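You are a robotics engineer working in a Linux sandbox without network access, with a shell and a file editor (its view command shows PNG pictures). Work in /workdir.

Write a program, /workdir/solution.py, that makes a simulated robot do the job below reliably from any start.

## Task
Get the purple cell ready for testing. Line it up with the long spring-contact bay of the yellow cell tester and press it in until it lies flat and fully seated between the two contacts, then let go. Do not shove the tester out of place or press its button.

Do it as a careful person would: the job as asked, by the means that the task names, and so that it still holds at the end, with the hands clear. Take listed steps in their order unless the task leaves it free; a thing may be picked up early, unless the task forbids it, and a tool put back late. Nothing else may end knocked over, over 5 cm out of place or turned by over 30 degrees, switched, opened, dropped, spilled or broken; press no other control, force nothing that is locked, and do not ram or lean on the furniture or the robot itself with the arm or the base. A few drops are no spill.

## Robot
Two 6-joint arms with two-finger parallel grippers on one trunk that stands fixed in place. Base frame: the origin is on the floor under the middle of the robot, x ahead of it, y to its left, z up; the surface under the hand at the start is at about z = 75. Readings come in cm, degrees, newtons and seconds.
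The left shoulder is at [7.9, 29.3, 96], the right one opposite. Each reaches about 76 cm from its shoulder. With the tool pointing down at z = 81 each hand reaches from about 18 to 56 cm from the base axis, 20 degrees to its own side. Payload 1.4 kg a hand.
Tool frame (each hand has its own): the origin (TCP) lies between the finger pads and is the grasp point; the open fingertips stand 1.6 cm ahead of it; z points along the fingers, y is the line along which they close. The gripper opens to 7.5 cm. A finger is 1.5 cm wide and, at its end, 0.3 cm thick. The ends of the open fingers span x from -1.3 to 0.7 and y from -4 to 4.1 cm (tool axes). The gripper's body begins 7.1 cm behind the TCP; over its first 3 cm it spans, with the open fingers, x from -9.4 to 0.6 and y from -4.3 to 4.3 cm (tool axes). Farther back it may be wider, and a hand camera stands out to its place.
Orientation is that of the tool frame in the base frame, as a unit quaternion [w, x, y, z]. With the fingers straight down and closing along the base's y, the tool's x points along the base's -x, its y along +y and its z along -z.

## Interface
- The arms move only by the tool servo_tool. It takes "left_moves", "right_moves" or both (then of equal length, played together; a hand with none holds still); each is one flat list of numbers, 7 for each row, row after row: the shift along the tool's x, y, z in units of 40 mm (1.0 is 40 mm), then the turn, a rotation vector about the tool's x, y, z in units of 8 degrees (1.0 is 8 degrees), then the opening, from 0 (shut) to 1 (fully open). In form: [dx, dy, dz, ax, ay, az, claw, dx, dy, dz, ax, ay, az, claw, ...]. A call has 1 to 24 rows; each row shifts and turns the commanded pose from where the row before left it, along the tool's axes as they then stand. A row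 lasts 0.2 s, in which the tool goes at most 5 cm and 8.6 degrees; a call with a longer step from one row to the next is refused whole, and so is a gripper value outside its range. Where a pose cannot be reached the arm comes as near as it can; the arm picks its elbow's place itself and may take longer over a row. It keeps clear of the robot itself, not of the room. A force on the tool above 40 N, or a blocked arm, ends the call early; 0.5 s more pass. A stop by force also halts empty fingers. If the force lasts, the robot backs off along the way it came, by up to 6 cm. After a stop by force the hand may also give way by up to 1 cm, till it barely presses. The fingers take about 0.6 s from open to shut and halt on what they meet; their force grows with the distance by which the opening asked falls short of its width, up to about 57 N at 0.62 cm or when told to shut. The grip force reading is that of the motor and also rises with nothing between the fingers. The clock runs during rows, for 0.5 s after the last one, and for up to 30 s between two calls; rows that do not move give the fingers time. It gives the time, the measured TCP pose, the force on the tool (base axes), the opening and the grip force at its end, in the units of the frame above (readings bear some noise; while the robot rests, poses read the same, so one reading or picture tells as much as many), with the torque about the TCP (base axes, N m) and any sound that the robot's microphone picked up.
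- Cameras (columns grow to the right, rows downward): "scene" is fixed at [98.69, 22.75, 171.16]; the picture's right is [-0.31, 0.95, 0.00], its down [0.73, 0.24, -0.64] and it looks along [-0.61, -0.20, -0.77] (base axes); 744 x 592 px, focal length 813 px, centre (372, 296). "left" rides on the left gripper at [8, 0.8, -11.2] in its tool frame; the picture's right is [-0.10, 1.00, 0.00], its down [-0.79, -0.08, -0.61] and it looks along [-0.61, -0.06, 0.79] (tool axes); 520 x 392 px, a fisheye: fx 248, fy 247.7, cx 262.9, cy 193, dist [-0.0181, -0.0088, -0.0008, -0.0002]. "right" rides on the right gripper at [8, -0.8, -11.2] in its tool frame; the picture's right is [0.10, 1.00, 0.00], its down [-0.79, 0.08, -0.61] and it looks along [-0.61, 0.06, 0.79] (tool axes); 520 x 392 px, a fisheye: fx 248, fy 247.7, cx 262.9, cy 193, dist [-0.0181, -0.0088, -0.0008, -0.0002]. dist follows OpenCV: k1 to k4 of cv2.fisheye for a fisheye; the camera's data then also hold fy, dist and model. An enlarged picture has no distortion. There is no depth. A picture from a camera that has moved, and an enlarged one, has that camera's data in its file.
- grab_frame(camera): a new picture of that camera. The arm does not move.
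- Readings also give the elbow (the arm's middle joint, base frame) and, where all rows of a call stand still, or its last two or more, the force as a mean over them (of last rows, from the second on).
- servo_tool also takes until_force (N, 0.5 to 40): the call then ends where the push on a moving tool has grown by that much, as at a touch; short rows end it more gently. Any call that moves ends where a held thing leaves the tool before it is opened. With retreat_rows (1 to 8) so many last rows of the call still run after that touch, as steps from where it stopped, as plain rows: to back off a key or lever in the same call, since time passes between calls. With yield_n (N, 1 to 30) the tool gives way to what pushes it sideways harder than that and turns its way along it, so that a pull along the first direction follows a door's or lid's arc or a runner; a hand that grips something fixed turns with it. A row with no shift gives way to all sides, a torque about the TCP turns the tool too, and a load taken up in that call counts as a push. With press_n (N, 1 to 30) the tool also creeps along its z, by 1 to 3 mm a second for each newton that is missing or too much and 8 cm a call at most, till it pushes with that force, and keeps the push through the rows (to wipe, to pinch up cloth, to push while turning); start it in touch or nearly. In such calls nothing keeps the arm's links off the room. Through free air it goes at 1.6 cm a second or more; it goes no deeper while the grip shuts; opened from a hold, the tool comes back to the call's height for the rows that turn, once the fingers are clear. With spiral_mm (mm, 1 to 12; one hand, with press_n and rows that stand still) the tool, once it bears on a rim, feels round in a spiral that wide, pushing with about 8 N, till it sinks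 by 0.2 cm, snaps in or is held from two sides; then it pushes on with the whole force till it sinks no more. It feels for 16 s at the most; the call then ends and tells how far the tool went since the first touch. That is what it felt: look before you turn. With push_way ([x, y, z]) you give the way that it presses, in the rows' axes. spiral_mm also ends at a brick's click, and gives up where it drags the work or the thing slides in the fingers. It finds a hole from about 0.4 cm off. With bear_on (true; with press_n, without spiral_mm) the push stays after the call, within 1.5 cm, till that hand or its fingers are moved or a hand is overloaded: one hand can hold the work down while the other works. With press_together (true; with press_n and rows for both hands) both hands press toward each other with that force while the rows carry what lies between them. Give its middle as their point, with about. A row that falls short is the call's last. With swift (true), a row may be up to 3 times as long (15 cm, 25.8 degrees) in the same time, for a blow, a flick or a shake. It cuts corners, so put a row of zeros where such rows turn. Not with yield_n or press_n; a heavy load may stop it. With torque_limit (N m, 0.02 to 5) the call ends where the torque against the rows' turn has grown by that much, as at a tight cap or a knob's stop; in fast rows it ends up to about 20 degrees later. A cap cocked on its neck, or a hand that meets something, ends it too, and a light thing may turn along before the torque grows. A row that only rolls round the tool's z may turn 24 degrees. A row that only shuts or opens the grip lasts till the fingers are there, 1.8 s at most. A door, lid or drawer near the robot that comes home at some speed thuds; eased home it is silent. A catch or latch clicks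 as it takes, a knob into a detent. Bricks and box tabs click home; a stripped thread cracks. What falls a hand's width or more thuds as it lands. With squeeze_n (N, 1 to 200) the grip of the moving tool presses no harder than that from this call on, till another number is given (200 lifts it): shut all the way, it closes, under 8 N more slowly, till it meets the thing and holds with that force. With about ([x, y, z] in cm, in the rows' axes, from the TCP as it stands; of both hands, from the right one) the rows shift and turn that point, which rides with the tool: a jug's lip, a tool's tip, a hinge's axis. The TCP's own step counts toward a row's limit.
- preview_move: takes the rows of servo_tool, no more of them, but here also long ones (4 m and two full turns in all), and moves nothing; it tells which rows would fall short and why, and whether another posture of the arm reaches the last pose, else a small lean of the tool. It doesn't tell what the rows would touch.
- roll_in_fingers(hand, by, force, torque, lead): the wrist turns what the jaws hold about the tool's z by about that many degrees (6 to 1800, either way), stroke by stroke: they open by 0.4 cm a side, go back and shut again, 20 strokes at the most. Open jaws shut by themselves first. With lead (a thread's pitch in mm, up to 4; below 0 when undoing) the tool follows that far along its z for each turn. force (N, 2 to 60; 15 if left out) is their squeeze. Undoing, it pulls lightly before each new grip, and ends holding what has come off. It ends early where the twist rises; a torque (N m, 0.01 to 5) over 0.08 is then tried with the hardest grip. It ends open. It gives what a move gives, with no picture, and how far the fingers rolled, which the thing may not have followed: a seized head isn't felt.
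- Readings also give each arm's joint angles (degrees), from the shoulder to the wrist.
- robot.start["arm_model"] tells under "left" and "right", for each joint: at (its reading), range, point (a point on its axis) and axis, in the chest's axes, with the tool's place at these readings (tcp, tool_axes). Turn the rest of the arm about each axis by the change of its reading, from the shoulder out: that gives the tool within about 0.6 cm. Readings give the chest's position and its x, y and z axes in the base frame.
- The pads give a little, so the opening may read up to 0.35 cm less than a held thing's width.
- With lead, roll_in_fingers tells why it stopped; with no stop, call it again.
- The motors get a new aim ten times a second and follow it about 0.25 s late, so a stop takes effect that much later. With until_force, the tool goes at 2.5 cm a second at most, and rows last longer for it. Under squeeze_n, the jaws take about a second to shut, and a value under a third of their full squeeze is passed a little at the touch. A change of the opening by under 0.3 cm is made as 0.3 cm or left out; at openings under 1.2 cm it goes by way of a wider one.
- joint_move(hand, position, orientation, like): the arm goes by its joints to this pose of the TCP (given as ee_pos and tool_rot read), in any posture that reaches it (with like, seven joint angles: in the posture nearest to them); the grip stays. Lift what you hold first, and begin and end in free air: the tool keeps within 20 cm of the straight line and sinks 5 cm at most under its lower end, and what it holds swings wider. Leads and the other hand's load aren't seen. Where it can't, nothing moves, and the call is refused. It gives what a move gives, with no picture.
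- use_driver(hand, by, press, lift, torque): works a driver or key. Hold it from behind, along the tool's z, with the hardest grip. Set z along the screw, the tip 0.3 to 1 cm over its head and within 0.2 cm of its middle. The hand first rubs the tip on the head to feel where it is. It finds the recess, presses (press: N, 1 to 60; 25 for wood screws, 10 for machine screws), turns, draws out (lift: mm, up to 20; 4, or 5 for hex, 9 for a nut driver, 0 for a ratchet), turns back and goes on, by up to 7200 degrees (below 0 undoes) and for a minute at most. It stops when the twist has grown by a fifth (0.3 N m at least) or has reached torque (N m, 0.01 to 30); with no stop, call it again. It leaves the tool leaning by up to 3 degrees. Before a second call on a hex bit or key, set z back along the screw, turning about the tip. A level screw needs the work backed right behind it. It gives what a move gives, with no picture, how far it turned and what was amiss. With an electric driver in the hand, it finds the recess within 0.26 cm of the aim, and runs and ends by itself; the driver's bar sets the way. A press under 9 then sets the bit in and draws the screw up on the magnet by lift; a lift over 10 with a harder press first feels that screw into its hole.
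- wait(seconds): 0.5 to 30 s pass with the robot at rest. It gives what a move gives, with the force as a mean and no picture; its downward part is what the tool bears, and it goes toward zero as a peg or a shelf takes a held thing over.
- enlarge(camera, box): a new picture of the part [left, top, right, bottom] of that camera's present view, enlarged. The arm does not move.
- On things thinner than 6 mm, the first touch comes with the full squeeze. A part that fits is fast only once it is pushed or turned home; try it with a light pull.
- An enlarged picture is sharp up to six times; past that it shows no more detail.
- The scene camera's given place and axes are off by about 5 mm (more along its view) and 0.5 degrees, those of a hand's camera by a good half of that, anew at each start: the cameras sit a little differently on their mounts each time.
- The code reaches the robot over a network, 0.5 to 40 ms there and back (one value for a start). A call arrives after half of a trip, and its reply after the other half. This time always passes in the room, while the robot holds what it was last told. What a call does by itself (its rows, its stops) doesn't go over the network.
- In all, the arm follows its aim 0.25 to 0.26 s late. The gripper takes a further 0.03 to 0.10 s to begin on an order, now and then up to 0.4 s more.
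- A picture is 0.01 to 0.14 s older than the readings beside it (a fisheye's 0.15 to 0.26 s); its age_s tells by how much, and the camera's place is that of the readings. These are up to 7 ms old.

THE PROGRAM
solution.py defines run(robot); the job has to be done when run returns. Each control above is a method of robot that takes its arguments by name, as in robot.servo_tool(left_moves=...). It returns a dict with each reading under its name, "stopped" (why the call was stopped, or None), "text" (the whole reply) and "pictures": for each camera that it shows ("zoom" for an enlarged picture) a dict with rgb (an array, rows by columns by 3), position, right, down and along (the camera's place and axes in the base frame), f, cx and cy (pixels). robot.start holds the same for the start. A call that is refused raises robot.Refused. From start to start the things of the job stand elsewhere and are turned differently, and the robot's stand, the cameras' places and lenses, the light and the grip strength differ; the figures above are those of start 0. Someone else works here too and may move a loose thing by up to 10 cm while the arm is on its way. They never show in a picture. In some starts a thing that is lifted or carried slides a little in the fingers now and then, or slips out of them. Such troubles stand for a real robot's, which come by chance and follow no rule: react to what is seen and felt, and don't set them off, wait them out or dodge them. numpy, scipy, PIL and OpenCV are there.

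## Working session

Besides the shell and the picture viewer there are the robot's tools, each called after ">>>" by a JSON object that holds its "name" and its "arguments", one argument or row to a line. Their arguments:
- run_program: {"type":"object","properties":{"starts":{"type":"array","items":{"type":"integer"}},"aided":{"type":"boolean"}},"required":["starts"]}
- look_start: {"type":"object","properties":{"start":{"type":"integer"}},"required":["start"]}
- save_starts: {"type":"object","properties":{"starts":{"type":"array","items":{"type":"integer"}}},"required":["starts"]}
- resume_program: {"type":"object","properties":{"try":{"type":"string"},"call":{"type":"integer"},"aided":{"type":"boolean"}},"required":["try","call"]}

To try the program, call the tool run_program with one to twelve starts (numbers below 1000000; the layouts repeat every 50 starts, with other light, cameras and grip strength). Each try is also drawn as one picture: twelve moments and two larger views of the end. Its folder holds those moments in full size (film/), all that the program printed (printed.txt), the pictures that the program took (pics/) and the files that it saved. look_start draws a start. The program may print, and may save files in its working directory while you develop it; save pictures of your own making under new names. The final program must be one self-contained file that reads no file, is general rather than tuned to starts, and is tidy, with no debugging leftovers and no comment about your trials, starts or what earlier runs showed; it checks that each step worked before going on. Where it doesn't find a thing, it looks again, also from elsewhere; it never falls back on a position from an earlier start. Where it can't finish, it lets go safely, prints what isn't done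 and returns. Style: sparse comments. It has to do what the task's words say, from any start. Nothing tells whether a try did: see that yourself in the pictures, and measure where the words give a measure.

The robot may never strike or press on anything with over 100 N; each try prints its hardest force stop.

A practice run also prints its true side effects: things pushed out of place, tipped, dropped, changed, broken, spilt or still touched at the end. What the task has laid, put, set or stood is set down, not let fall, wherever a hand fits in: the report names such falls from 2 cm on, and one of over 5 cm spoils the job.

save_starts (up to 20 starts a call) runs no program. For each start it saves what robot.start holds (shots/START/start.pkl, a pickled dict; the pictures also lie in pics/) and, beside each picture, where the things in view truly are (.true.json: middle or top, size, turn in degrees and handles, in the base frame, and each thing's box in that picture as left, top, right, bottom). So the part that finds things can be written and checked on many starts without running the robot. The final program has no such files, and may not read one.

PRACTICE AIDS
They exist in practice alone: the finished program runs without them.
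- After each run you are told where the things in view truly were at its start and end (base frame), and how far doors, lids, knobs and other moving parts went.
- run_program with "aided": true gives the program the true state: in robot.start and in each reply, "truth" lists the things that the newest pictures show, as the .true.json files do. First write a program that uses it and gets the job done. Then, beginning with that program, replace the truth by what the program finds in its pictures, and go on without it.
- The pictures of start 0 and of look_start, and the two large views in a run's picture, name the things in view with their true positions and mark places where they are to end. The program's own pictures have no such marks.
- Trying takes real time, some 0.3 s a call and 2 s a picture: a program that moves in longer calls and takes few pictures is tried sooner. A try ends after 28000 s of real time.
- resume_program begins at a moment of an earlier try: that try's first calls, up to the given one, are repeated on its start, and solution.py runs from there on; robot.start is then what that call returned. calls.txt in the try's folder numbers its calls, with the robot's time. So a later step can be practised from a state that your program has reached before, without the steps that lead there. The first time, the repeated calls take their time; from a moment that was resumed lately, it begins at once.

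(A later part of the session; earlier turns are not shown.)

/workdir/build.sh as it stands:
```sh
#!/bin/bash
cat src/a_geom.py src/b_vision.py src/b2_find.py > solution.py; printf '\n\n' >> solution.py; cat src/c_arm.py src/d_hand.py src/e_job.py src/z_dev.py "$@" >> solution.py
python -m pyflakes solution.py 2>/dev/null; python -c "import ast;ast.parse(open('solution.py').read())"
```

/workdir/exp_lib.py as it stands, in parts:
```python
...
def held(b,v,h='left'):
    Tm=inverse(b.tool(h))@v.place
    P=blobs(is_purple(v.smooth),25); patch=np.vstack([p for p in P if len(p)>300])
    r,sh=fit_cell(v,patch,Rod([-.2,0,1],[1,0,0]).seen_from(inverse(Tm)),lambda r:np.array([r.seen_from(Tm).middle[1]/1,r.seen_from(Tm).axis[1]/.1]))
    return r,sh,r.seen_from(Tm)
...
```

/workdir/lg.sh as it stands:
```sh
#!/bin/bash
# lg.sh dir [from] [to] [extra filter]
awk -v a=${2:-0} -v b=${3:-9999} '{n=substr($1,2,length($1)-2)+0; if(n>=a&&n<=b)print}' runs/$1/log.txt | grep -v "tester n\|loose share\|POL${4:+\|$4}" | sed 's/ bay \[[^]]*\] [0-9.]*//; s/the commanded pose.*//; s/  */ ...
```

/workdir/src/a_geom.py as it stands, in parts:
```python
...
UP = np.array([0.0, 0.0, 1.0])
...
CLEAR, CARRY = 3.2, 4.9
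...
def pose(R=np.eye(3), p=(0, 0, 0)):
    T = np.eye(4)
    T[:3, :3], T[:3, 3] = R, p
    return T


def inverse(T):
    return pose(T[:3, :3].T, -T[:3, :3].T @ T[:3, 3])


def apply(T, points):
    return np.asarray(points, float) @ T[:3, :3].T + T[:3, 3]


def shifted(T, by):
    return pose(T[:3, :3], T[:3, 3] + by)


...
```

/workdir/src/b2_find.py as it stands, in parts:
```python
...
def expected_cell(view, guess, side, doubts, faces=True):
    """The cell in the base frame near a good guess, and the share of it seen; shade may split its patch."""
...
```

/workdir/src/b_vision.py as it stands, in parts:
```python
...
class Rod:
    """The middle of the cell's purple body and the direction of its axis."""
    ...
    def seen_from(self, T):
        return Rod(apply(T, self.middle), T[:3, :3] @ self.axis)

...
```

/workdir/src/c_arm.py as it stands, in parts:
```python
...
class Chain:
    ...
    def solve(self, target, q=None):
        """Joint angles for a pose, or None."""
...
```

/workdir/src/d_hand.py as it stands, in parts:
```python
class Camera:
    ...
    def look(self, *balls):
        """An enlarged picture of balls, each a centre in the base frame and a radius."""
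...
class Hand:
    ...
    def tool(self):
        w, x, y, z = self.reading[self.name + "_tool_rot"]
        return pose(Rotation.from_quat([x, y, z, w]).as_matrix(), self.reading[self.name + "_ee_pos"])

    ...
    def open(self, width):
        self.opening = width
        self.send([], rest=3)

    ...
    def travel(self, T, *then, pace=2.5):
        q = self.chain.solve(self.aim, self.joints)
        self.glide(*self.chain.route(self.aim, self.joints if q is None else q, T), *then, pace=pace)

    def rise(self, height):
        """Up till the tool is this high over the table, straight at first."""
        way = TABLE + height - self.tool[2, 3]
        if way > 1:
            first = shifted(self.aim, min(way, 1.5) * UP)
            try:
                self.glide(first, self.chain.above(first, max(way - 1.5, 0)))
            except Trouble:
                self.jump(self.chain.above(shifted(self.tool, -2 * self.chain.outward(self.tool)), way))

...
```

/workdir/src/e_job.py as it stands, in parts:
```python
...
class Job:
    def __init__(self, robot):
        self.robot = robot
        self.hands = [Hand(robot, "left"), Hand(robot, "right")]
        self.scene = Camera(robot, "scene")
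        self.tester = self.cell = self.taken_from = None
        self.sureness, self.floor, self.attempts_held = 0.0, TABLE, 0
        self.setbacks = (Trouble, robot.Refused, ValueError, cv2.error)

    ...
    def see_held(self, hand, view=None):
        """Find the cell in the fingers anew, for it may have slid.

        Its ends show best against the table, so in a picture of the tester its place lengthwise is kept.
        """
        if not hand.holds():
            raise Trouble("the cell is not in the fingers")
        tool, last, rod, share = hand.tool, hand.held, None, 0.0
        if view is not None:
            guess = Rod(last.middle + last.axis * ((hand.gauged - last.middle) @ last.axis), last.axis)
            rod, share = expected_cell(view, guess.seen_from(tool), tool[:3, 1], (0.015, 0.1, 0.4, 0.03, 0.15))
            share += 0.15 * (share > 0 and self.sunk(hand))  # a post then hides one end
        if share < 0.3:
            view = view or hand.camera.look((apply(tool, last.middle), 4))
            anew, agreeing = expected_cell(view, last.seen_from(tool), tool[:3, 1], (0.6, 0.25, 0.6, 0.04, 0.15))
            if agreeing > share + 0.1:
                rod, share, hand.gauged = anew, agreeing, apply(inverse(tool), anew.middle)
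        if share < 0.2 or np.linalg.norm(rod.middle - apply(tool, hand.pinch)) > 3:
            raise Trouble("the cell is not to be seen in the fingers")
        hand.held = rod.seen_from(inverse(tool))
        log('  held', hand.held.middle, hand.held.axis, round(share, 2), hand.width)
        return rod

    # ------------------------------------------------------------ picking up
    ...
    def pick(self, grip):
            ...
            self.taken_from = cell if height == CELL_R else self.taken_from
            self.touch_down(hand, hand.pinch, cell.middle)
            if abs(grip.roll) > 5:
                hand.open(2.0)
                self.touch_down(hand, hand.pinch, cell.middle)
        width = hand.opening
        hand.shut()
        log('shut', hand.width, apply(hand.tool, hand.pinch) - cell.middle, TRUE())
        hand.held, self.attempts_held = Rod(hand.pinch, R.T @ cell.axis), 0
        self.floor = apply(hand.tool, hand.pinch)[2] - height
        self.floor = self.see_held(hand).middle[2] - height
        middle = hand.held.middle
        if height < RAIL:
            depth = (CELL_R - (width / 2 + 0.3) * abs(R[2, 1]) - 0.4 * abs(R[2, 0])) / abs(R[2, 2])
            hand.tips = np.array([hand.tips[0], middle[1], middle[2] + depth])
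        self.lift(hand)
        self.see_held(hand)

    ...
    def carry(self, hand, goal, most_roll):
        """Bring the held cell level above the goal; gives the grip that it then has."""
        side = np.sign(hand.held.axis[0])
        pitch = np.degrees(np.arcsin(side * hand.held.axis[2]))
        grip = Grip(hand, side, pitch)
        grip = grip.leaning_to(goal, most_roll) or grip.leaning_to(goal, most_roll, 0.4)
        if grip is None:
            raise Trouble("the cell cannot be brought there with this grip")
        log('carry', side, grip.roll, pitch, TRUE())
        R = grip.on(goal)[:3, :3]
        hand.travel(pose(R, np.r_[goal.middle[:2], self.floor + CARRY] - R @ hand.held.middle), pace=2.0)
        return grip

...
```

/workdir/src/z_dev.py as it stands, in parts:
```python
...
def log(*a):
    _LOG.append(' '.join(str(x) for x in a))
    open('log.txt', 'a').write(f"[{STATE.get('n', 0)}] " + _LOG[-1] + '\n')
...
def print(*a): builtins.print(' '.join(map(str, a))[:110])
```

```bash
cd /workdir && cat src/a_geom.py; ./lg.sh 048_start277 | head -90
```

```text
"""Seat the purple cell in the bay of the yellow tester, plus end to the plus contact.

Lengths are in cm. The tester's frame has its origin on the table under the middle of the
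bay, x toward the plus post and y toward the label.
"""
import cv2
import numpy as np
from scipy.ndimage import gaussian_filter1d
from scipy.optimize import least_squares
from scipy.spatial.transform import Rotation

UP = np.array([0.0, 0.0, 1.0])
TABLE = 75.0
DECK, RAIL, POST = 1.2, 1.64, 2.5
CELL_R, CELL_HALF, CELL_ROUND = 0.70, 2.435, 0.08
SEAT, SEAT_X, ENTERED = 1.9, -0.065, 2.47
ON_EDGE = (2.98, 3.14)  # heights of the cell's axis where an end rests on a contact or on a post
CLEAR, CARRY = 3.2, 4.9
PITCHES = (-6, 0, -12, 6, 12)  # a hand that leans toward its camera sees the held cell best
ALL, PLANE, WRIST = (0, 1, 2, 3, 4, 5), (1, 2, 3), (3, 4, 5)


class Trouble(Exception):
    """A step did not work out."""


# ---------------------------------------------------------------- geometry

def unit(v):
    return v / np.maximum(np.linalg.norm(v, axis=-1, keepdims=True), 1e-9)


def turn(vector):
    return cv2.Rodrigues(np.asarray(vector, float))[0]


def turn_vector(R):
    return Rotation.from_matrix(R).as_rotvec()


def turn_onto(a, b):
    n = np.cross(a, b)
    return turn(unit(n) * np.arctan2(np.linalg.norm(n), a @ b))


def pose(R=np.eye(3), p=(0, 0, 0)):
    T = np.eye(4)
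    T[:3, :3], T[:3, 3] = R, p
    return T


def inverse(T):
    return pose(T[:3, :3].T, -T[:3, :3].T @ T[:3, 3])


def apply(T, points):
    return np.asarray(points, float) @ T[:3, :3].T + T[:3, 3]


def shifted(T, by):
    return pose(T[:3, :3], T[:3, 3] + by)


def gap(A, B):
    """Shift and rotation vector from pose A to pose B."""
    return np.r_[B[:3, 3] - A[:3, 3], turn_vector(B[:3, :3] @ A[:3, :3].T)]


def moved(T, twist):
    return pose(turn(twist[3:]) @ T[:3, :3], T[:3, 3] + twist[:3])


def facing(axis, roll=0.0, pitch=0.0):
    """Tool pointing down with its x along the level axis, then rolled about that and pitched."""
    x = unit(np.array([axis[0], axis[1], 0.0]))
    R = np.column_stack([x, np.cross(-UP, x), -UP])
    return R @ turn([np.radians(roll), 0, 0]) @ turn([0, np.radians(pitch), 0])


[2] tester [54.88 0.06 75. ] [ 0.71 0.7 -0. ]
[3] cell [ 40.99 -15.53 76.51] [-0.83 0.56 0.01] 2.0
[4] plan right 1 0 -6 (array([36.14, -7.65, 75.7 ]), array([-0.71, -0.7 , -0. ]))
[7] cell [ 41.99 -14.66 75.39] [-0.81 0.58 -0.07] 2.6
[9] cell [ 41.8 -14.52 75.6 ] [-0.82 0.57 -0.03] 4.7
[12] cell [ 41.79 -14.5 75.66] [-0.83 0.56 -0.02] 6.6
[14] down [-0.06 0.03 0.18] [ 0.26 0.37 0.01 -0.24 0.24 0.28] 0.9
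[15] down [0.07 0.02 0.04] [ 0.34 1.02 -0.03 -0.32 0.39 0.38] 4.3
[16] down [0.05 0.06 0.02] [ 0.31 1.52 0.1 -0.74 0.46 0.5 ] 5.4
[17] down [ 0.06 0.06 -0. ] [ 0.34 2.07 0.15 -1.06 0.63 0.56] 7.1
[19] shut 1.3 [0.17 0.02 0.09] TRUE [-20.65 -0.71 0.7 ] yaw 146.0 top 76.2
[20] held [-0.21 0.3 1.03] [ 0.99 0. -0.14] 0.61 1.3
[24] held [-0.29 0.28 1.13] [ 0.99 0. -0.12] 0.61 1.3
[24] carry 1.0 0 -6.943247579943327 TRUE [-20.65 -0.57 4.7 ] yaw 146.0 top 76.2
[27] held [-0.24 0.19 0.89] [ 0.99 -0. -0.16] 0.64 1.3
[29] down [ 0.05 -0.03 1.13] [ 0.36 0.55 0. 0.19 -0.41 0.16] 2.3
[30] down [-0.21 -0.18 0.55] [ 0.36 0.31 -0.02 -0.19 -0.49 0.11] 0.7
[31] down [-0.18 -0.23 0.37] [ 0.46 1. -0.19 -0.88 0.2 0.23] 3.5
[32] down [-0.18 -0.16 0.32] [ 0.45 1.47 -0.13 -1.88 0.06 0.03] 5.9
[33] down [-0.19 -0.15 0.16] [ 0.27 1.69 0.05 -2.9 -0.18 -0.03] 6.8
[34] down [-0.15 -0.12 0.15] [ 0.22 1.97 0.52 -4.3 0.08 0.02] 8.3
[35] down [-0.13 -0.15 0.11] [ 0.32 2.49 0.5 -5.11 0.3 0.11] 11.6
[43] tester [54.88 0.06 75. ] [0.71 0.7 0. ]
[44] cell [35.68 -8.8 76.52] [-0.7 -0.71 0.01] 5.9
[44] plan left 1 0 -6 None
[48] cell [ 35.67 -11.55 77. ] [-0.69 -0.72 0.06] 6.2
[50] cell [ 35.55 -11.7 76.43] [-0.69 -0.73 0.06] 6.5
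[54] cell [ 35.68 -11.33 76.33] [-0.68 -0.73 0.06] 6.8
[56] down [-0. -0.04 0.55] [-0.29 0.79 0.16 -0.5 -0.36 -0.27] 1.3
[57] down [ 0.07 -0.1 0.52] [-0.29 1.07 0.46 -0.77 -0.35 -0.21] 4.0
[58] down [ 0.12 -0.15 0.48] [-0.18 1.4 0.61 -0.74 -0. 0.03] 3.8
[60] shut 1.29 [ 0.07 -0.2 0.61] TRUE [-20.08 7.21 0.7 ] yaw -134.0 top 76.2
[61] held [-0.42 -0.16 1.56] [ 1. -0.01 -0.1 ] 0.58 1.29
[65] held [-0.42 -0.18 1.54] [ 0.99 -0. -0.1 ] 0.58 1.29
[65] carry 1.0 -20 -5.740650581978442 TRUE [-20.08 7.21 4.3 ] yaw -134.0 top 76.2
[69] held [-0.43 -0.08 1.55] [ 0.99 -0. -0.1 ] 0.45 1.29
[69] at [0.03 1.78 2.99] [0. 0.55 1.37] lead [-0.15 -0.92 -0.37 0.23 -0.16 -0.08] -1.58 TRUE [0.07 1.77 3. ] yaw 44.0 top 76.2 None
[71] held [-0.83 -0.1 1.84] [ 0.98 0.01 -0.17] 0.47 1.29
[71] at [-0.44 1.99 2.83] [-0. 4.57 1.4 ] lead [ 0.05 -1.46 -0.21 0.08 0.02 0.03] -3.09 TRUE [0. 1.98 3.1 ] yaw 44.0 top 76.2 raise
[73] held [-0.77 -0.13 2.13] [ 1. -0.01 -0. ] 0.53 1.29
[73] at [-0.38 1.94 3.38] [ 0. -5.2 1.91] lead [ 0.01 -1.52 0.07 0.02 -0.11 0.02] -2.33 TRUE [0. 1.98 3.9 ] yaw 44.0 top 76.2 raise
[75] held [-0.82 -0.13 2.19] [1. 0. 0.02] 0.58 1.29
[75] at [0.51 0.09 4.48] [-0. -1.82 0.71] lead [ 0.36 -0.91 -0.23 0.07 0.67 0.45] -1.06 TRUE [0.92 0.21 5.1 ] yaw 46.0 top 76.2 near
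[77] held [-0.83 -0.13 2.22] [ 1. -0. 0.02] 0.54 1.29
[77] at [0.16 0.12 3.78] [-0. 0.39 -0.25] lead [ 0.35 0.51 -0.24 -0.31 0.33 0.38] 0.48 TRUE [0.49 0.21 4.4 ] yaw 47.0 top 76.2 near
[79] held [-0.83 -0.14 2.2 ] [ 1. -0.02 0.03] 0.52 1.29
[79] at [ 0.1 -0.23 3.81] [-0. -0.43 -0.97] lead [ 0.11 0.03 -0.06 0.23 -0.18 0.15] -0.09 TRUE [ 0.42 -0.14 4.5 ] yaw 47.0 top 76.2 shift
[81] held [-0.83 -0.13 2.21] [ 1. -0. 0.03] 0.58 1.29
[81] at [-0.03 -0.01 3.72] [ 0. -0.19 0.51] lead [ 0.05 -0.06 -0.07 0.21 -0.23 0.02] -0.42 TRUE [0.35 0.07 4.4 ] yaw 46.0 top 76.2 shift
[83] held [-0.83 -0.13 2.22] [ 1. -0. 0.02] 0.55 1.29
[83] at [-0.01 -0.03 3.45] [0. 0.11 0.46] lead [ 0.01 0.98 -0.32 0.17 -0.13 -0.08] 1.53 TRUE [0.35 0.07 4.1 ] yaw 46.0 top 76.2 sink
[85] held [-0.83 -0.17 2.16] [ 1. -0. 0.02] 0.65 1.29
[85] at [-0. 0.05 2.69] [ 0. -0.05 0.44] lead [-0.06 0.8 -0.42 0.23 -0.17 -0.07] 1.54 TRUE [0.35 0.07 3.3 ] yaw 46.0 top 76.2 sink
[87] held [-0.83 -0.11 2.17] [ 1. -0. 0.01] 0.49 1.29
[87] at [-0.02 0.07 2.31] [0. 0.51 0.24] lead [ 0.14 0.88 -0.71 0.13 0.1 0.08] 1.3 TRUE [0.28 0.14 2.9 ] yaw 46.0 top 76.2 sink
[92] drawn 2.13 0.82 [-0.08 0.13 0.94] TRUE [1.27 0. 2.7 ] yaw 45.0 top 76.2
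[96] free [ 1.34 -0.01 2.73] [ 0.93 -0.01 0.36] 0.84
[96] cell [56.95 -0.97 79.31] [0.62 0.71 0.34] 6.0
[96] on tester [ 1.34 -0.01 2.73] [ 0.93 -0.01 0.36] 0.76 TRUE [1.27 0. 2.7 ] yaw 45.0 top 76.2
[96] TROUBLE the cell does not lie between the contacts TRUE [1.27 0. 2.7 ] yaw 45.0 top 76.2
[99] tester [54.93 0.09 75. ] [ 0.71 0.71 -0. ]
[100] cell [55.81 1.09 77.63] [0.65 0.69 0.32] 6.3
[100] plan left -1 16 -6 None
[104] free [ 1.58 -0.1 2.4 ] [0.88 0.03 0.48] 0.64
[104] cell [58.22 -0.26 79.53] [0.54 0.71 0.46] 2.5
[104] on tester [ 1.58 -0.1 2.4 ] [0.88 0.03 0.48] 0.56 TRUE [1.27 0. 2.7 ] yaw 45.0 top 76.2
[104] plan left 1 -24 0 None
[108] free [ 1.28 -0.04 2.56] [ 0.94 -0.01 0.35] 0.89
[108] cell [57.35 -1.28 79.55] [0.63 0.71 0.33] 3.5
[108] on tester [ 1.28 -0.04 2.56] [ 0.94 -0.01 0.35] 0.81 TRUE [1.27 0. 2.7 ] yaw 45.0 top 76.2
[110] free [ 1.33 -0.02 2.69] [ 0.93 -0.01 0.36] 0.64
[110] cell [56.94 -0.96 79.36] [0.62 0.71 0.34] 3.8
[110] on tester [ 1.33 -0.02 2.69] [ 0.93 -0.01 0.36] 0.56 TRUE [1.27 0. 2.7 ] yaw 45.0 top 76.2
[117] free [ 1.34 -0.01 2.66] [ 0.94 -0.01 0.35] 0.67
[117] cell [56.47 -0.66 79.12] [0.62 0.71 0.33] 5.2
[117] on tester [ 1.34 -0.01 2.66] [ 0.94 -0.01 0.35] 0.59 TRUE [1.27 0. 2.7 ] yaw 45.0 top 76.2
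[124] free [ 1.33 -0.01 2.64] [ 0.94 -0.01 0.35] 0.86
[124] cell [56.48 -0.64 78.93] [0.62 0.71 0.32] 6.4
[124] on tester [ 1.33 -0.01 2.64] [ 0.94 -0.01 0.35] 0.78 TRUE [1.27 0. 2.7 ] yaw 45.0 top 76.2
[134] shut 1.27 [-0.11 0.03 0.07] TRUE [ 1.27 -0.31 2.8 ] yaw 44.0 top 76.2
[135] held [-0.33 -0.07 1.66] [1. 0. 0.05] 0.57 1.27
[138] held [-0.3 -0.06 1.66] [1. 0.01 0.04] 0.51 1.27
[138] carry 1.0 -20 2.437542042106672 TRUE [ 1.27 -0.16 3.6 ] yaw 44.0 top 76.2
[140] held [-0.29 -0.06 1.64] [1. 0.01 0.04] 0.57 1.27
[140] at [-0.46 0.14 4.04] [-0. 1.87 1.53] lead [-0.23 -0.55 -0.09 -0.09 -0.28 0.24] -1.47 TRUE [-0.42 0.14 4.1 ] yaw 44.0 top 76.2 None
[142] held [-0.3 -0.07 1.63] [1. 0.01 0.03] 0.49 1.27
[142] at [-0.02 0.06 3.68] [-0. 0.2 -0.15] lead [-0.21 0.89 -0.71 0.28 -0.27 0.26] 0.78 TRUE [-0.07 0.07 3.7 ] yaw 46.0 top 76.2 near
[144] held [-0.3 -0.11 1.65] [1. 0.01 0.04] 0.53 1.27
[144] at [-0.04 0.08 3. ] [-0. -0.39 -0.15] lead [-0.09 0.58 -0.15 -0.47 -0.16 -0.06] 0.76 TRUE [-0.07 0.07 3. ] yaw 46.0 top 76.2 sink
[146] held [-0.3 -0.05 1.65] [1. 0.01 0.04] 0.68 1.27
```

```bash
cd /workdir && cat > /tmp/arr2.py <<'EOF'
import glob,re,sys,numpy as np,collections
rows=[]
pats=sys.argv[1:] or ['runs/03[3-9]_*','runs/04[0-8]_*']
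for d in sorted(sum((glob.glob(p) for p in pats),[])):
    try: L=open(d+'/log.txt').read().splitlines(); TR={int(l[1:l.index(']')]):l for l in open(d+'/trace.txt')}
    except Exception: continue
    c=None
    for l in L:
        if '] carry' in l and 'TRUE' in l:
            p=l.split(); c=(float(p[2]),float(p[3]),[float(v) for v in re.search(r'TRUE \[(.*?)\]',l).group(1).split()],int(l[1:l.index(']')]))
        elif '] at [' in l and c and 'TRUE' in l:
            n=int(l[1:l.index(']')]); t=[float(v) for v in re.search(r'TRUE \[(.*?)\]',l).group(1).split()]
            tr=TR.get(n-1); g=[float(v) for v in re.search(r'gap \[(.*?)\]',tr).group(1).split()] if tr else [0,0,0]
            lead=[float(v) for v in re.search(r'lead \[(.*?)\]',l).group(1).split()]
            q=[float(v) for v in re.search(r' q \[(.*?)\]',tr).group(1).split()]
            t0=TR.get(c[3]) or TR.get(c[3]-1) or TR.get(c[3]-2)
            q0=[float(v) for v in re.search(r' q \[(.*?)\]',t0).group(1).split()]
            if np.hypot(*c[2][:2])>5: rows.append((abs(c[1]),c[2][2],*t,g[2],lead[1],lead[2],q[1]-q0[1],q[2]-q0[2],c[0],d[5:]))
            c=None
a=np.array([r[:-1] for r in rows])
print(len(a),'z mean %.2f sd %.2f'%(a[:,4].mean(),a[:,4].std()),'z+sag mean %.2f sd %.2f'%((a[:,4]+a[:,5]).mean(),(a[:,4]+a[:,5]).std()))
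for r in sorted(rows,key=lambda r:r[8]): print('roll %2d lifted %.1f at %5.2f %5.2f %.1f sag %5.2f lead1 %5.2f lead2 %5.2f dq1 %6.1f dq2 %6.1f side %2d %s'%r)
EOF
python /tmp/arr2.py
```

```text
76 z mean 4.89 sd 0.64 z+sag mean 4.94 sd 0.32
roll  0 lifted 4.8 at -0.85  1.27 4.6 sag  0.62 lead1 -0.77 lead2 -0.05 dq1  -12.8 dq2   25.4 side  1 035_start105
roll  0 lifted 4.6 at -0.57  0.57 4.2 sag  0.61 lead1 -0.83 lead2  0.07 dq1  -11.5 dq2   22.3 side  1 040_start164
roll 12 lifted 4.6 at -0.14  1.13 4.3 sag  0.75 lead1 -1.18 lead2  0.67 dq1   -9.4 dq2   20.3 side -1 033_start52
roll 20 lifted 4.5 at  0.78  1.20 4.1 sag  0.87 lead1 -1.21 lead2  0.68 dq1   -9.2 dq2   21.6 side  1 046_start208
roll  0 lifted 4.3 at -0.21  2.19 4.6 sag  0.69 lead1 -0.78 lead2 -0.16 dq1   -8.4 dq2   15.4 side -1 035_start116
roll 20 lifted 4.8 at  0.78  1.20 3.8 sag  0.90 lead1 -1.19 lead2  0.59 dq1   -8.2 dq2   20.5 side  1 045_start208
roll  0 lifted 4.8 at -0.43  0.68 4.5 sag  0.56 lead1 -0.82 lead2  0.16 dq1   -6.9 dq2   14.2 side  1 040_start164
roll 16 lifted 5.0 at -1.27  1.41 4.2 sag  0.76 lead1 -0.61 lead2 -0.29 dq1   -6.8 dq2   15.9 side  1 048_start273
roll 20 lifted 4.9 at  0.35  1.34 3.9 sag  0.88 lead1 -1.09 lead2  0.43 dq1   -6.6 dq2   17.7 side  1 033_start58
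roll 20 lifted 4.3 at  0.07  1.77 3.0 sag  1.06 lead1 -0.92 lead2 -0.37 dq1   -6.5 dq2   16.6 side  1 048_start277
roll 20 lifted 4.8 at  0.07  1.63 4.0 sag  0.81 lead1 -1.04 lead2  0.58 dq1   -6.4 dq2   16.9 side -1 036_start108
roll 20 lifted 4.9 at  0.07  1.63 3.9 sag  0.96 lead1 -0.76 lead2 -0.46 dq1   -6.1 dq2   16.9 side -1 041_start108
roll  0 lifted 4.7 at -0.21  1.06 4.3 sag  0.58 lead1 -1.17 lead2  0.86 dq1   -5.9 dq2   12.5 side  1 044_start172
roll 24 lifted 4.8 at -0.64  0.49 4.0 sag  0.93 lead1 -1.04 lead2  0.31 dq1   -4.9 dq2   14.8 side  1 045_start181
roll 24 lifted 4.2 at -0.64  0.64 4.1 sag  0.98 lead1 -0.98 lead2  0.11 dq1   -4.7 dq2   12.9 side  1 044_start181
roll 24 lifted 5.1 at  0.28  0.71 3.8 sag  0.70 lead1 -0.54 lead2 -0.04 dq1   -4.2 dq2   14.4 side  1 036_start101
roll  0 lifted 4.4 at -0.49  0.07 4.0 sag  0.81 lead1 -1.06 lead2  0.19 dq1   -3.4 dq2    7.6 side  1 035_start122
roll 20 lifted 4.5 at  0.28  0.99 3.2 sag  0.77 lead1 -0.95 lead2  0.31 dq1   -3.3 dq2   11.0 side  1 045_start227
roll 12 lifted 4.3 at -0.71 -0.28 4.4 sag  0.78 lead1 -0.88 lead2  0.08 dq1   -3.0 dq2    7.4 side -1 034_start87
roll  0 lifted 4.3 at -0.14 -0.57 4.5 sag  0.59 lead1 -0.97 lead2  0.46 dq1   -2.9 dq2    5.6 side  1 041_start155
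roll 12 lifted 4.5 at -0.85  0.71 4.7 sag  0.56 lead1 -0.25 lead2 -0.72 dq1   -2.6 dq2    6.3 side -1 033_start71
roll 12 lifted 4.8 at -1.98  0.28 4.2 sag  0.90 lead1 -1.37 lead2  0.76 dq1   -2.3 dq2    6.7 side -1 044_start174
roll  0 lifted 4.9 at -0.21 -0.49 4.7 sag  0.42 lead1 -0.59 lead2  0.14 dq1   -2.2 dq2    5.1 side  1 040_start155
roll 12 lifted 4.8 at  0.21  0.35 4.4 sag  0.67 lead1 -0.86 lead2  0.25 dq1   -2.0 dq2    5.9 side -1 035_start130
roll 20 lifted 4.4 at  0.49  0.78 4.1 sag  0.02 lead1  0.24 lead2 -0.37 dq1   -1.6 dq2    4.9 side  1 046_start227
roll  8 lifted 4.4 at -0.35  0.78 4.6 sag  0.58 lead1 -0.55 lead2 -0.25 dq1   -1.4 dq2    2.9 side  1 035_start103
roll  8 lifted 4.5 at -0.28  0.28 4.9 sag  0.22 lead1 -0.11 lead2 -0.24 dq1   -1.3 dq2    2.4 side  1 040_start170
roll 20 lifted 4.5 at  0.42  1.13 4.2 sag -0.20 lead1  0.40 lead2 -0.27 dq1   -1.2 dq2    4.3 side  1 036_start127
roll  8 lifted 4.5 at  0.28  0.28 4.4 sag  0.69 lead1 -0.97 lead2  0.33 dq1   -1.1 dq2    2.8 side  1 040_start159
roll 12 lifted 4.6 at -0.28  0.42 4.5 sag  0.24 lead1 -0.30 lead2  0.11 dq1   -1.0 dq2    3.3 side  1 033_start63
roll 24 lifted 4.5 at -0.00  0.99 5.1 sag -0.38 lead1  0.74 lead2 -0.55 dq1   -1.0 dq2    5.1 side  1 045_start201
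roll 20 lifted 4.7 at  1.13  0.99 4.3 sag -0.44 lead1  0.52 lead2 -0.10 dq1   -0.7 dq2    3.6 side  1 048_start177
roll  8 lifted 4.9 at -0.57  1.13 5.3 sag -0.31 lead1  0.13 lead2  0.45 dq1   -0.4 dq2    0.2 side -1 046_start204
roll  8 lifted 4.5 at -0.21 -0.07 5.3 sag -0.04 lead1  0.39 lead2 -0.69 dq1   -0.3 dq2   -0.1 side  1 040_start168
roll 24 lifted 4.6 at -0.14  0.85 5.2 sag -0.37 lead1  0.64 lead2 -0.45 dq1   -0.3 dq2    3.9 side  1 045_start223
roll  0 lifted 4.5 at -0.35  0.49 5.2 sag -0.11 lead1  0.30 lead2 -0.32 dq1    0.1 dq2   -1.1 side  1 041_start164
roll 20 lifted 4.3 at  0.78 -0.64 5.1 sag -0.23 lead1  0.57 lead2 -0.48 dq1    0.3 dq2    1.2 side -1 033_start85
roll  8 lifted 4.9 at -0.64 -0.64 5.5 sag -0.31 lead1  0.40 lead2 -0.07 dq1    0.3 dq2   -0.4 side -1 040_start169
roll 12 lifted 4.5 at -1.27 -0.14 5.1 sag -0.09 lead1 -0.01 lead2  0.27 dq1    0.5 dq2   -2.0 side -1 033_start74
roll 12 lifted 4.8 at -0.21 -0.64 5.4 sag -0.20 lead1  0.14 lead2  0.20 dq1    1.1 dq2   -1.7 side  1 044_start176
roll 20 lifted 4.5 at  0.49  0.21 5.7 sag -0.43 lead1  0.83 lead2 -0.59 dq1    1.2 dq2   -0.6 side  1 045_start236
roll  8 lifted 4.8 at -1.27  0.14 5.4 sag -0.37 lead1  0.93 lead2 -0.95 dq1    1.7 dq2   -4.0 side -1 035_start104
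roll  8 lifted 4.4 at  0.42  0.42 5.4 sag -0.29 lead1  0.57 lead2 -0.44 dq1    1.7 dq2   -4.5 side -1 044_start180
roll  0 lifted 4.7 at -1.06  0.21 5.5 sag -0.16 lead1  0.21 lead2  0.00 dq1    1.7 dq2   -3.9 side  1 044_start175
roll 20 lifted 4.7 at -0.49  0.78 5.3 sag -0.37 lead1  0.31 lead2  0.31 dq1    2.0 dq2   -2.0 side  1 033_start81
roll 12 lifted 4.6 at -1.41 -0.28 5.5 sag -0.30 lead1  0.32 lead2  0.07 dq1    2.0 dq2   -4.3 side  1 044_start178
roll  0 lifted 4.8 at -1.06  0.49 5.2 sag -0.17 lead1  0.36 lead2 -0.29 dq1    2.1 dq2   -4.7 side -1 040_start150
roll  8 lifted 4.9 at -1.70 -1.41 5.5 sag -0.46 lead1  0.29 lead2  0.49 dq1    2.1 dq2   -4.2 side  1 040_start153
roll 20 lifted 4.5 at -0.78  0.92 5.1 sag -0.50 lead1  0.97 lead2 -0.75 dq1    2.4 dq2   -3.2 side  1 036_start123
roll 16 lifted 4.7 at  0.00  0.00 5.2 sag -0.30 lead1  0.12 lead2  0.53 dq1    2.5 dq2   -3.5 side -1 036_start135
roll  0 lifted 4.7 at -0.99 -0.85 5.3 sag -0.24 lead1  0.31 lead2 -0.05 dq1    3.0 dq2   -6.7 side -1 040_start165
roll  8 lifted 4.7 at -0.92  0.07 5.8 sag -0.36 lead1  0.70 lead2 -0.57 dq1    3.0 dq2   -7.0 side -1 044_start179
roll 20 lifted 4.7 at  0.00  0.00 5.7 sag -0.35 lead1  0.38 lead2  0.17 dq1    3.2 dq2   -3.9 side  1 036_start136
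roll  8 lifted 5.0 at -0.85 -0.42 5.7 sag -0.29 lead1  0.25 lead2  0.18 dq1    3.3 dq2   -6.8 side -1 035_start133
roll  0 lifted 4.5 at  0.00  0.28 5.4 sag -0.26 lead1  0.45 lead2 -0.25 dq1    3.3 dq2   -7.6 side  1 040_start162
roll  0 lifted 4.9 at  0.42  0.57 5.3 sag -0.22 lead1  0.16 lead2  0.19 dq1    3.8 dq2   -7.2 side -1 035_start110
roll  8 lifted 4.8 at -0.85  0.14 5.4 sag -0.35 lead1  0.37 lead2  0.07 dq1    4.0 dq2   -8.4 side  1 033_start57
roll 24 lifted 4.5 at -1.41 -0.14 5.3 sag -0.39 lead1  0.75 lead2 -0.52 dq1    4.1 dq2   -4.9 side  1 045_start231
roll  0 lifted 4.4 at  1.06 -0.49 5.4 sag -0.24 lead1  0.43 lead2 -0.27 dq1    4.5 dq2  -10.0 side  1 040_start161
roll 24 lifted 4.5 at  0.42  0.14 4.9 sag -0.46 lead1  0.52 lead2  0.07 dq1    4.6 dq2   -5.8 side  1 041_start101
roll 12 lifted 4.7 at -0.28 -0.57 5.5 sag -0.35 lead1  0.11 lead2  0.58 dq1    4.8 dq2   -9.1 side -1 044_start171
roll 12 lifted 4.6 at -0.28 -0.42 5.5 sag -0.36 lead1  0.49 lead2 -0.10 dq1    5.1 dq2   -9.9 side -1 045_start171
roll 28 lifted 4.8 at -0.64 -1.91 5.4 sag -0.64 lead1  0.98 lead2 -0.66 dq1    5.4 dq2   -5.1 side  1 039_start173
roll 20 lifted 4.8 at -0.78 -0.21 5.8 sag -0.57 lead1  0.94 lead2 -0.56 dq1    5.9 dq2   -9.4 side  1 038_start36
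roll 20 lifted 4.7 at  0.00  1.27 5.1 sag -0.28 lead1  0.48 lead2 -0.29 dq1    6.1 dq2   -9.6 side  1 039_start151
roll 24 lifted 4.0 at  0.35  1.34 5.3 sag -0.30 lead1  0.60 lead2 -0.34 dq1    6.5 dq2  -10.3 side  1 046_start217
roll 28 lifted 4.4 at  0.21 -0.49 5.2 sag -0.33 lead1  0.50 lead2 -0.11 dq1    7.5 dq2  -10.4 side  1 038_start167
roll  0 lifted 4.7 at  0.14 -0.14 5.5 sag -0.47 lead1  0.73 lead2 -0.20 dq1    7.7 dq2  -15.3 side  1 045_start205
roll 24 lifted 4.9 at -0.35  0.78 5.2 sag -0.28 lead1  0.51 lead2 -0.15 dq1    7.9 dq2  -10.7 side  1 038_start117
roll 24 lifted 4.6 at  0.35  1.20 5.4 sag -0.41 lead1  0.81 lead2 -0.59 dq1    8.9 dq2  -13.7 side  1 038_start217
roll  8 lifted 4.5 at -0.99  1.41 4.9 sag -0.35 lead1  1.07 lead2 -1.27 dq1   10.5 dq2  -20.3 side -1 040_start156
roll  8 lifted 4.6 at -0.85  0.42 5.6 sag -0.39 lead1  0.38 lead2  0.12 dq1   11.9 dq2  -23.2 side  1 044_start182
roll 12 lifted 4.7 at -0.14 -0.42 5.4 sag -0.39 lead1  0.81 lead2 -0.67 dq1   13.8 dq2  -25.6 side -1 035_start126
roll 12 lifted 4.8 at  0.21 -0.21 5.1 sag -0.35 lead1  0.55 lead2 -0.18 dq1   15.4 dq2  -28.2 side  1 036_start107
roll 12 lifted 4.5 at -0.28 -0.28 5.4 sag -0.41 lead1  0.35 lead2  0.30 dq1   15.5 dq2  -28.7 side -1 035_start132
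roll 12 lifted 4.9 at -0.99  0.14 5.5 sag -0.48 lead1  1.04 lead2 -0.99 dq1   17.7 dq2  -31.8 side -1 045_start221
```

```bash
cd /workdir && cp -r src src_old_048 && python - <<'EOF'
p='src/e_job.py'; s=open(p).read()
old='''        if share < 0.3:
            view = view or hand.camera.look((apply(tool, last.middle), 4))
            anew, agreeing = expected_cell(view, last.seen_from(tool), tool[:3, 1], (0.6, 0.25, 0.6, 0.04, 0.15))
            if agreeing > share + 0.1:
                rod, share, hand.gauged = anew, agreeing, apply(inverse(tool), anew.middle)
'''
new='''        if share < 0.3:
            picture = view or hand.camera.look((apply(tool, last.middle), 4))
            anew, agreeing = expected_cell(picture, last.seen_from(tool), tool[:3, 1], (0.6, 0.25, 0.6, 0.04, 0.15))
            if agreeing > (share if share < 0.2 else 2 * share):
                rod, share, middle = anew, agreeing, apply(inverse(tool), anew.middle)
                if view is None or abs((middle - last.middle) @ last.axis) < 0.15:
                    hand.gauged = middle
'''
assert old in s; s=s.replace(old,new)
old='''        Its ends show best against the table, so in a picture of the tester its place lengthwise is kept.
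'''
new='''        Its ends show best against the table, so over the tester its place lengthwise is kept
        unless two pictures agree on a new one.
'''
assert old in s; s=s.replace(old,new)
old='''        hand.travel(pose(R, np.r_[goal.middle[:2], self.floor + CARRY] - R @ hand.held.middle), pace=2.0)
'''
new='''        T = pose(R, np.r_[goal.middle[:2], self.floor + CARRY] - R @ hand.held.middle)
        hand.travel(shifted(T, hand.sag(T) * UP), pace=2.0)
'''
assert old in s; s=s.replace(old,new)
s=s.replace("CLEAR, CARRY = 3.2, 4.9","CLEAR, CARRY = 3.2, 4.9")
open(p,'w').write(s)
p='src/d_hand.py'; s=open(p).read()
old='''    def rise(self, height):
'''
new='''    def sag(self, T):
        """How far below its aim the tool will end on travelling to T; the shoulder trails whichever way it turns."""
        q = self.chain.solve(T)
        return 0.0 if q is None else np.interp(np.degrees(q - self.joints)[1], (-2.2, -0.7), (0.75, -0.3))

    def rise(self, height):
'''
assert old in s; s=s.replace(old,new); open(p,'w').write(s)
EOF
grep -n "def expected_cell" -A32 src/b_vision.py src/b2_find.py; ./build.sh
```

```text
src/b2_find.py:34:def expected_cell(view, guess, side, doubts, faces=True):
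src/b2_find.py-35-    """The cell in the base frame near a good guess, and the share of it seen; shade may split its patch."""
src/b2_find.py-36-    rod = guess.seen_from(inverse(view.place))
src/b2_find.py-37-    per_cm = view.f / rod.middle[2]
src/b2_find.py-38-    line = view.pixels(rod.middle + np.outer(np.linspace(-2.2, 2.2, 12), rod.axis))
src/b2_find.py-39-    patches = [patch for patch in blobs(is_purple(view.smooth), 0.2 * per_cm)
src/b2_find.py-40-               if len(patch) > 0.08 * per_cm ** 2 and np.linalg.norm(line - patch.mean(0), axis=1).min() < 2 * per_cm]
src/b2_find.py-41-    if sum(map(len, patches)) < 1.2 * per_cm ** 2:
src/b2_find.py-42-        return guess, 0.0
src/b2_find.py-43-    return fit_cell(view, np.vstack(patches), guess, unit(side - guess.axis * (side @ guess.axis)), doubts, faces)
src/b2_find.py-44-
src/b2_find.py-45-
src/b2_find.py-46-def plus_ahead(view, rod):
src/b2_find.py-47-    """Above zero if the axis points to the plus end, which has a groove and toward which the print runs."""
src/b2_find.py-48-    seen = rod.seen_from(inverse(view.place))
src/b2_find.py-49-    along, angles = np.arange(-2.6, 2.601, 0.02), np.radians(np.arange(-60, 61, 3))
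src/b2_find.py-50-    ring = CELL_R * np.column_stack([np.cos(angles), np.sin(angles)]) @ seen.across()
src/b2_find.py-51-    skin = view.colours(view.pixels(seen.middle + ring[:, None] + along[:, None] * seen.axis))
src/b2_find.py-52-    light = np.log(skin.mean(-1) + 5)
src/b2_find.py-53-    ripple = np.median(np.abs(gaussian_filter1d(light, 1, axis=1) - gaussian_filter1d(light, 3, axis=1)), 0)
src/b2_find.py-54-    ahead, behind = (ripple[np.abs(along - end) < 0.11].mean() + 0.001 for end in (2.14, -2.14))
src/b2_find.py-55-
src/b2_find.py-56-    pale = skin[..., 1] / (skin[..., 2] + 10)
src/b2_find.py-57-    ink = np.clip(pale - np.percentile(pale[:, np.abs(along) < 2.2], 30, axis=1, keepdims=True), 0, 0.3)
src/b2_find.py-58-    ink = (ink - cv2.morphologyEx(ink, cv2.MORPH_OPEN, np.ones((1, 17))))[:, np.abs(along) < 2.05]
src/b2_find.py-59-    ink = np.pad(cv2.blur(ink, (9, 3)), ((20, 20), (0, 0))).astype(np.float32)
src/b2_find.py-60-    span = along[np.abs(along) < 1.91]
src/b2_find.py-61-    words = np.zeros((33, len(span)), np.float32)
src/b2_find.py-62-    for row, first, last in ((4, -1.58, -0.02), (4, 0.35, 1.08), (4, 1.27, 1.65), (18, -1.1, -0.22), (18, -0.05, 1.1)):
src/b2_find.py-63-        words[row:row + 11, (span > first) & (span < last)] = 1
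src/b2_find.py-64-    words = (words - words.mean()) / np.linalg.norm(words - words.mean()) / (np.linalg.norm(ink) + 1)
src/b2_find.py-65-    forth, back = (cv2.matchTemplate(ink, pattern.astype(np.float32), cv2.TM_CCORR).max()
src/b2_find.py-66-                   for pattern in (words, words[::-1, ::-1]))
```

```bash
cd /workdir && python - <<'EOF'
p='src/e_job.py'; s=open(p).read()
old='''        tool, last, rod, share = hand.tool, hand.held, None, 0.0
'''
new='''        tool, last, rod, share, gauge = hand.tool, hand.held, None, 0.0, False
'''
assert old in s; s=s.replace(old,new)
old='''                rod, share, middle = anew, agreeing, apply(inverse(tool), anew.middle)
                if view is None or abs((middle - last.middle) @ last.axis) < 0.15:
                    hand.gauged = middle
'''
new='''                shift = (apply(inverse(tool), anew.middle) - last.middle) @ last.axis
                rod, share, gauge = anew, agreeing, view is None or abs(shift) < 0.15
'''
assert old in s; s=s.replace(old,new)
old='''        hand.held = rod.seen_from(inverse(tool))
'''
new='''        hand.held = rod.seen_from(inverse(tool))
        if gauge:
            hand.gauged = hand.held.middle
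'''
assert s.count(old)==1; s=s.replace(old,new)
old='''        hand.held, self.attempts_held = Rod(hand.pinch, R.T @ cell.axis), 0
'''
new='''        hand.held, hand.gauged, self.attempts_held = Rod(hand.pinch, R.T @ cell.axis), hand.pinch, 0
'''
assert old in s; s=s.replace(old,new)
s=s.replace("self.setbacks = (Trouble, robot.Refused, ValueError, cv2.error)","self.setbacks = (Trouble, robot.Refused, ValueError, IndexError, cv2.error)")
open(p,'w').write(s)
EOF
./build.sh; grep -n "def see_held" -A28 src/e_job.py
```

```text
229:    def see_held(self, hand, view=None):
230-        """Find the cell in the fingers anew, for it may have slid.
231-
232-        Its ends show best against the table, so over the tester its place lengthwise is kept
233-        unless two pictures agree on a new one.
234-        """
235-        if not hand.holds():
236-            raise Trouble("the cell is not in the fingers")
237-        tool, last, rod, share, gauge = hand.tool, hand.held, None, 0.0, False
238-        if view is not None:
239-            guess = Rod(last.middle + last.axis * ((hand.gauged - last.middle) @ last.axis), last.axis)
240-            rod, share = expected_cell(view, guess.seen_from(tool), tool[:3, 1], (0.015, 0.1, 0.4, 0.03, 0.15))
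241-            share += 0.15 * (share > 0 and self.sunk(hand))  # a post then hides one end
242-        if share < 0.3:
243-            picture = view or hand.camera.look((apply(tool, last.middle), 4))
244-            anew, agreeing = expected_cell(picture, last.seen_from(tool), tool[:3, 1], (0.6, 0.25, 0.6, 0.04, 0.15))
245-            if agreeing > (share if share < 0.2 else 2 * share):
246-                shift = (apply(inverse(tool), anew.middle) - last.middle) @ last.axis
247-                rod, share, gauge = anew, agreeing, view is None or abs(shift) < 0.15
248-        if share < 0.2 or np.linalg.norm(rod.middle - apply(tool, hand.pinch)) > 3:
249-            raise Trouble("the cell is not to be seen in the fingers")
250-        hand.held = rod.seen_from(inverse(tool))
251-        if gauge:
252-            hand.gauged = hand.held.middle
253-        log('  held', hand.held.middle, hand.held.axis, round(share, 2), hand.width)
254-        return rod
255-
256-    # ------------------------------------------------------------ picking up
257-
```

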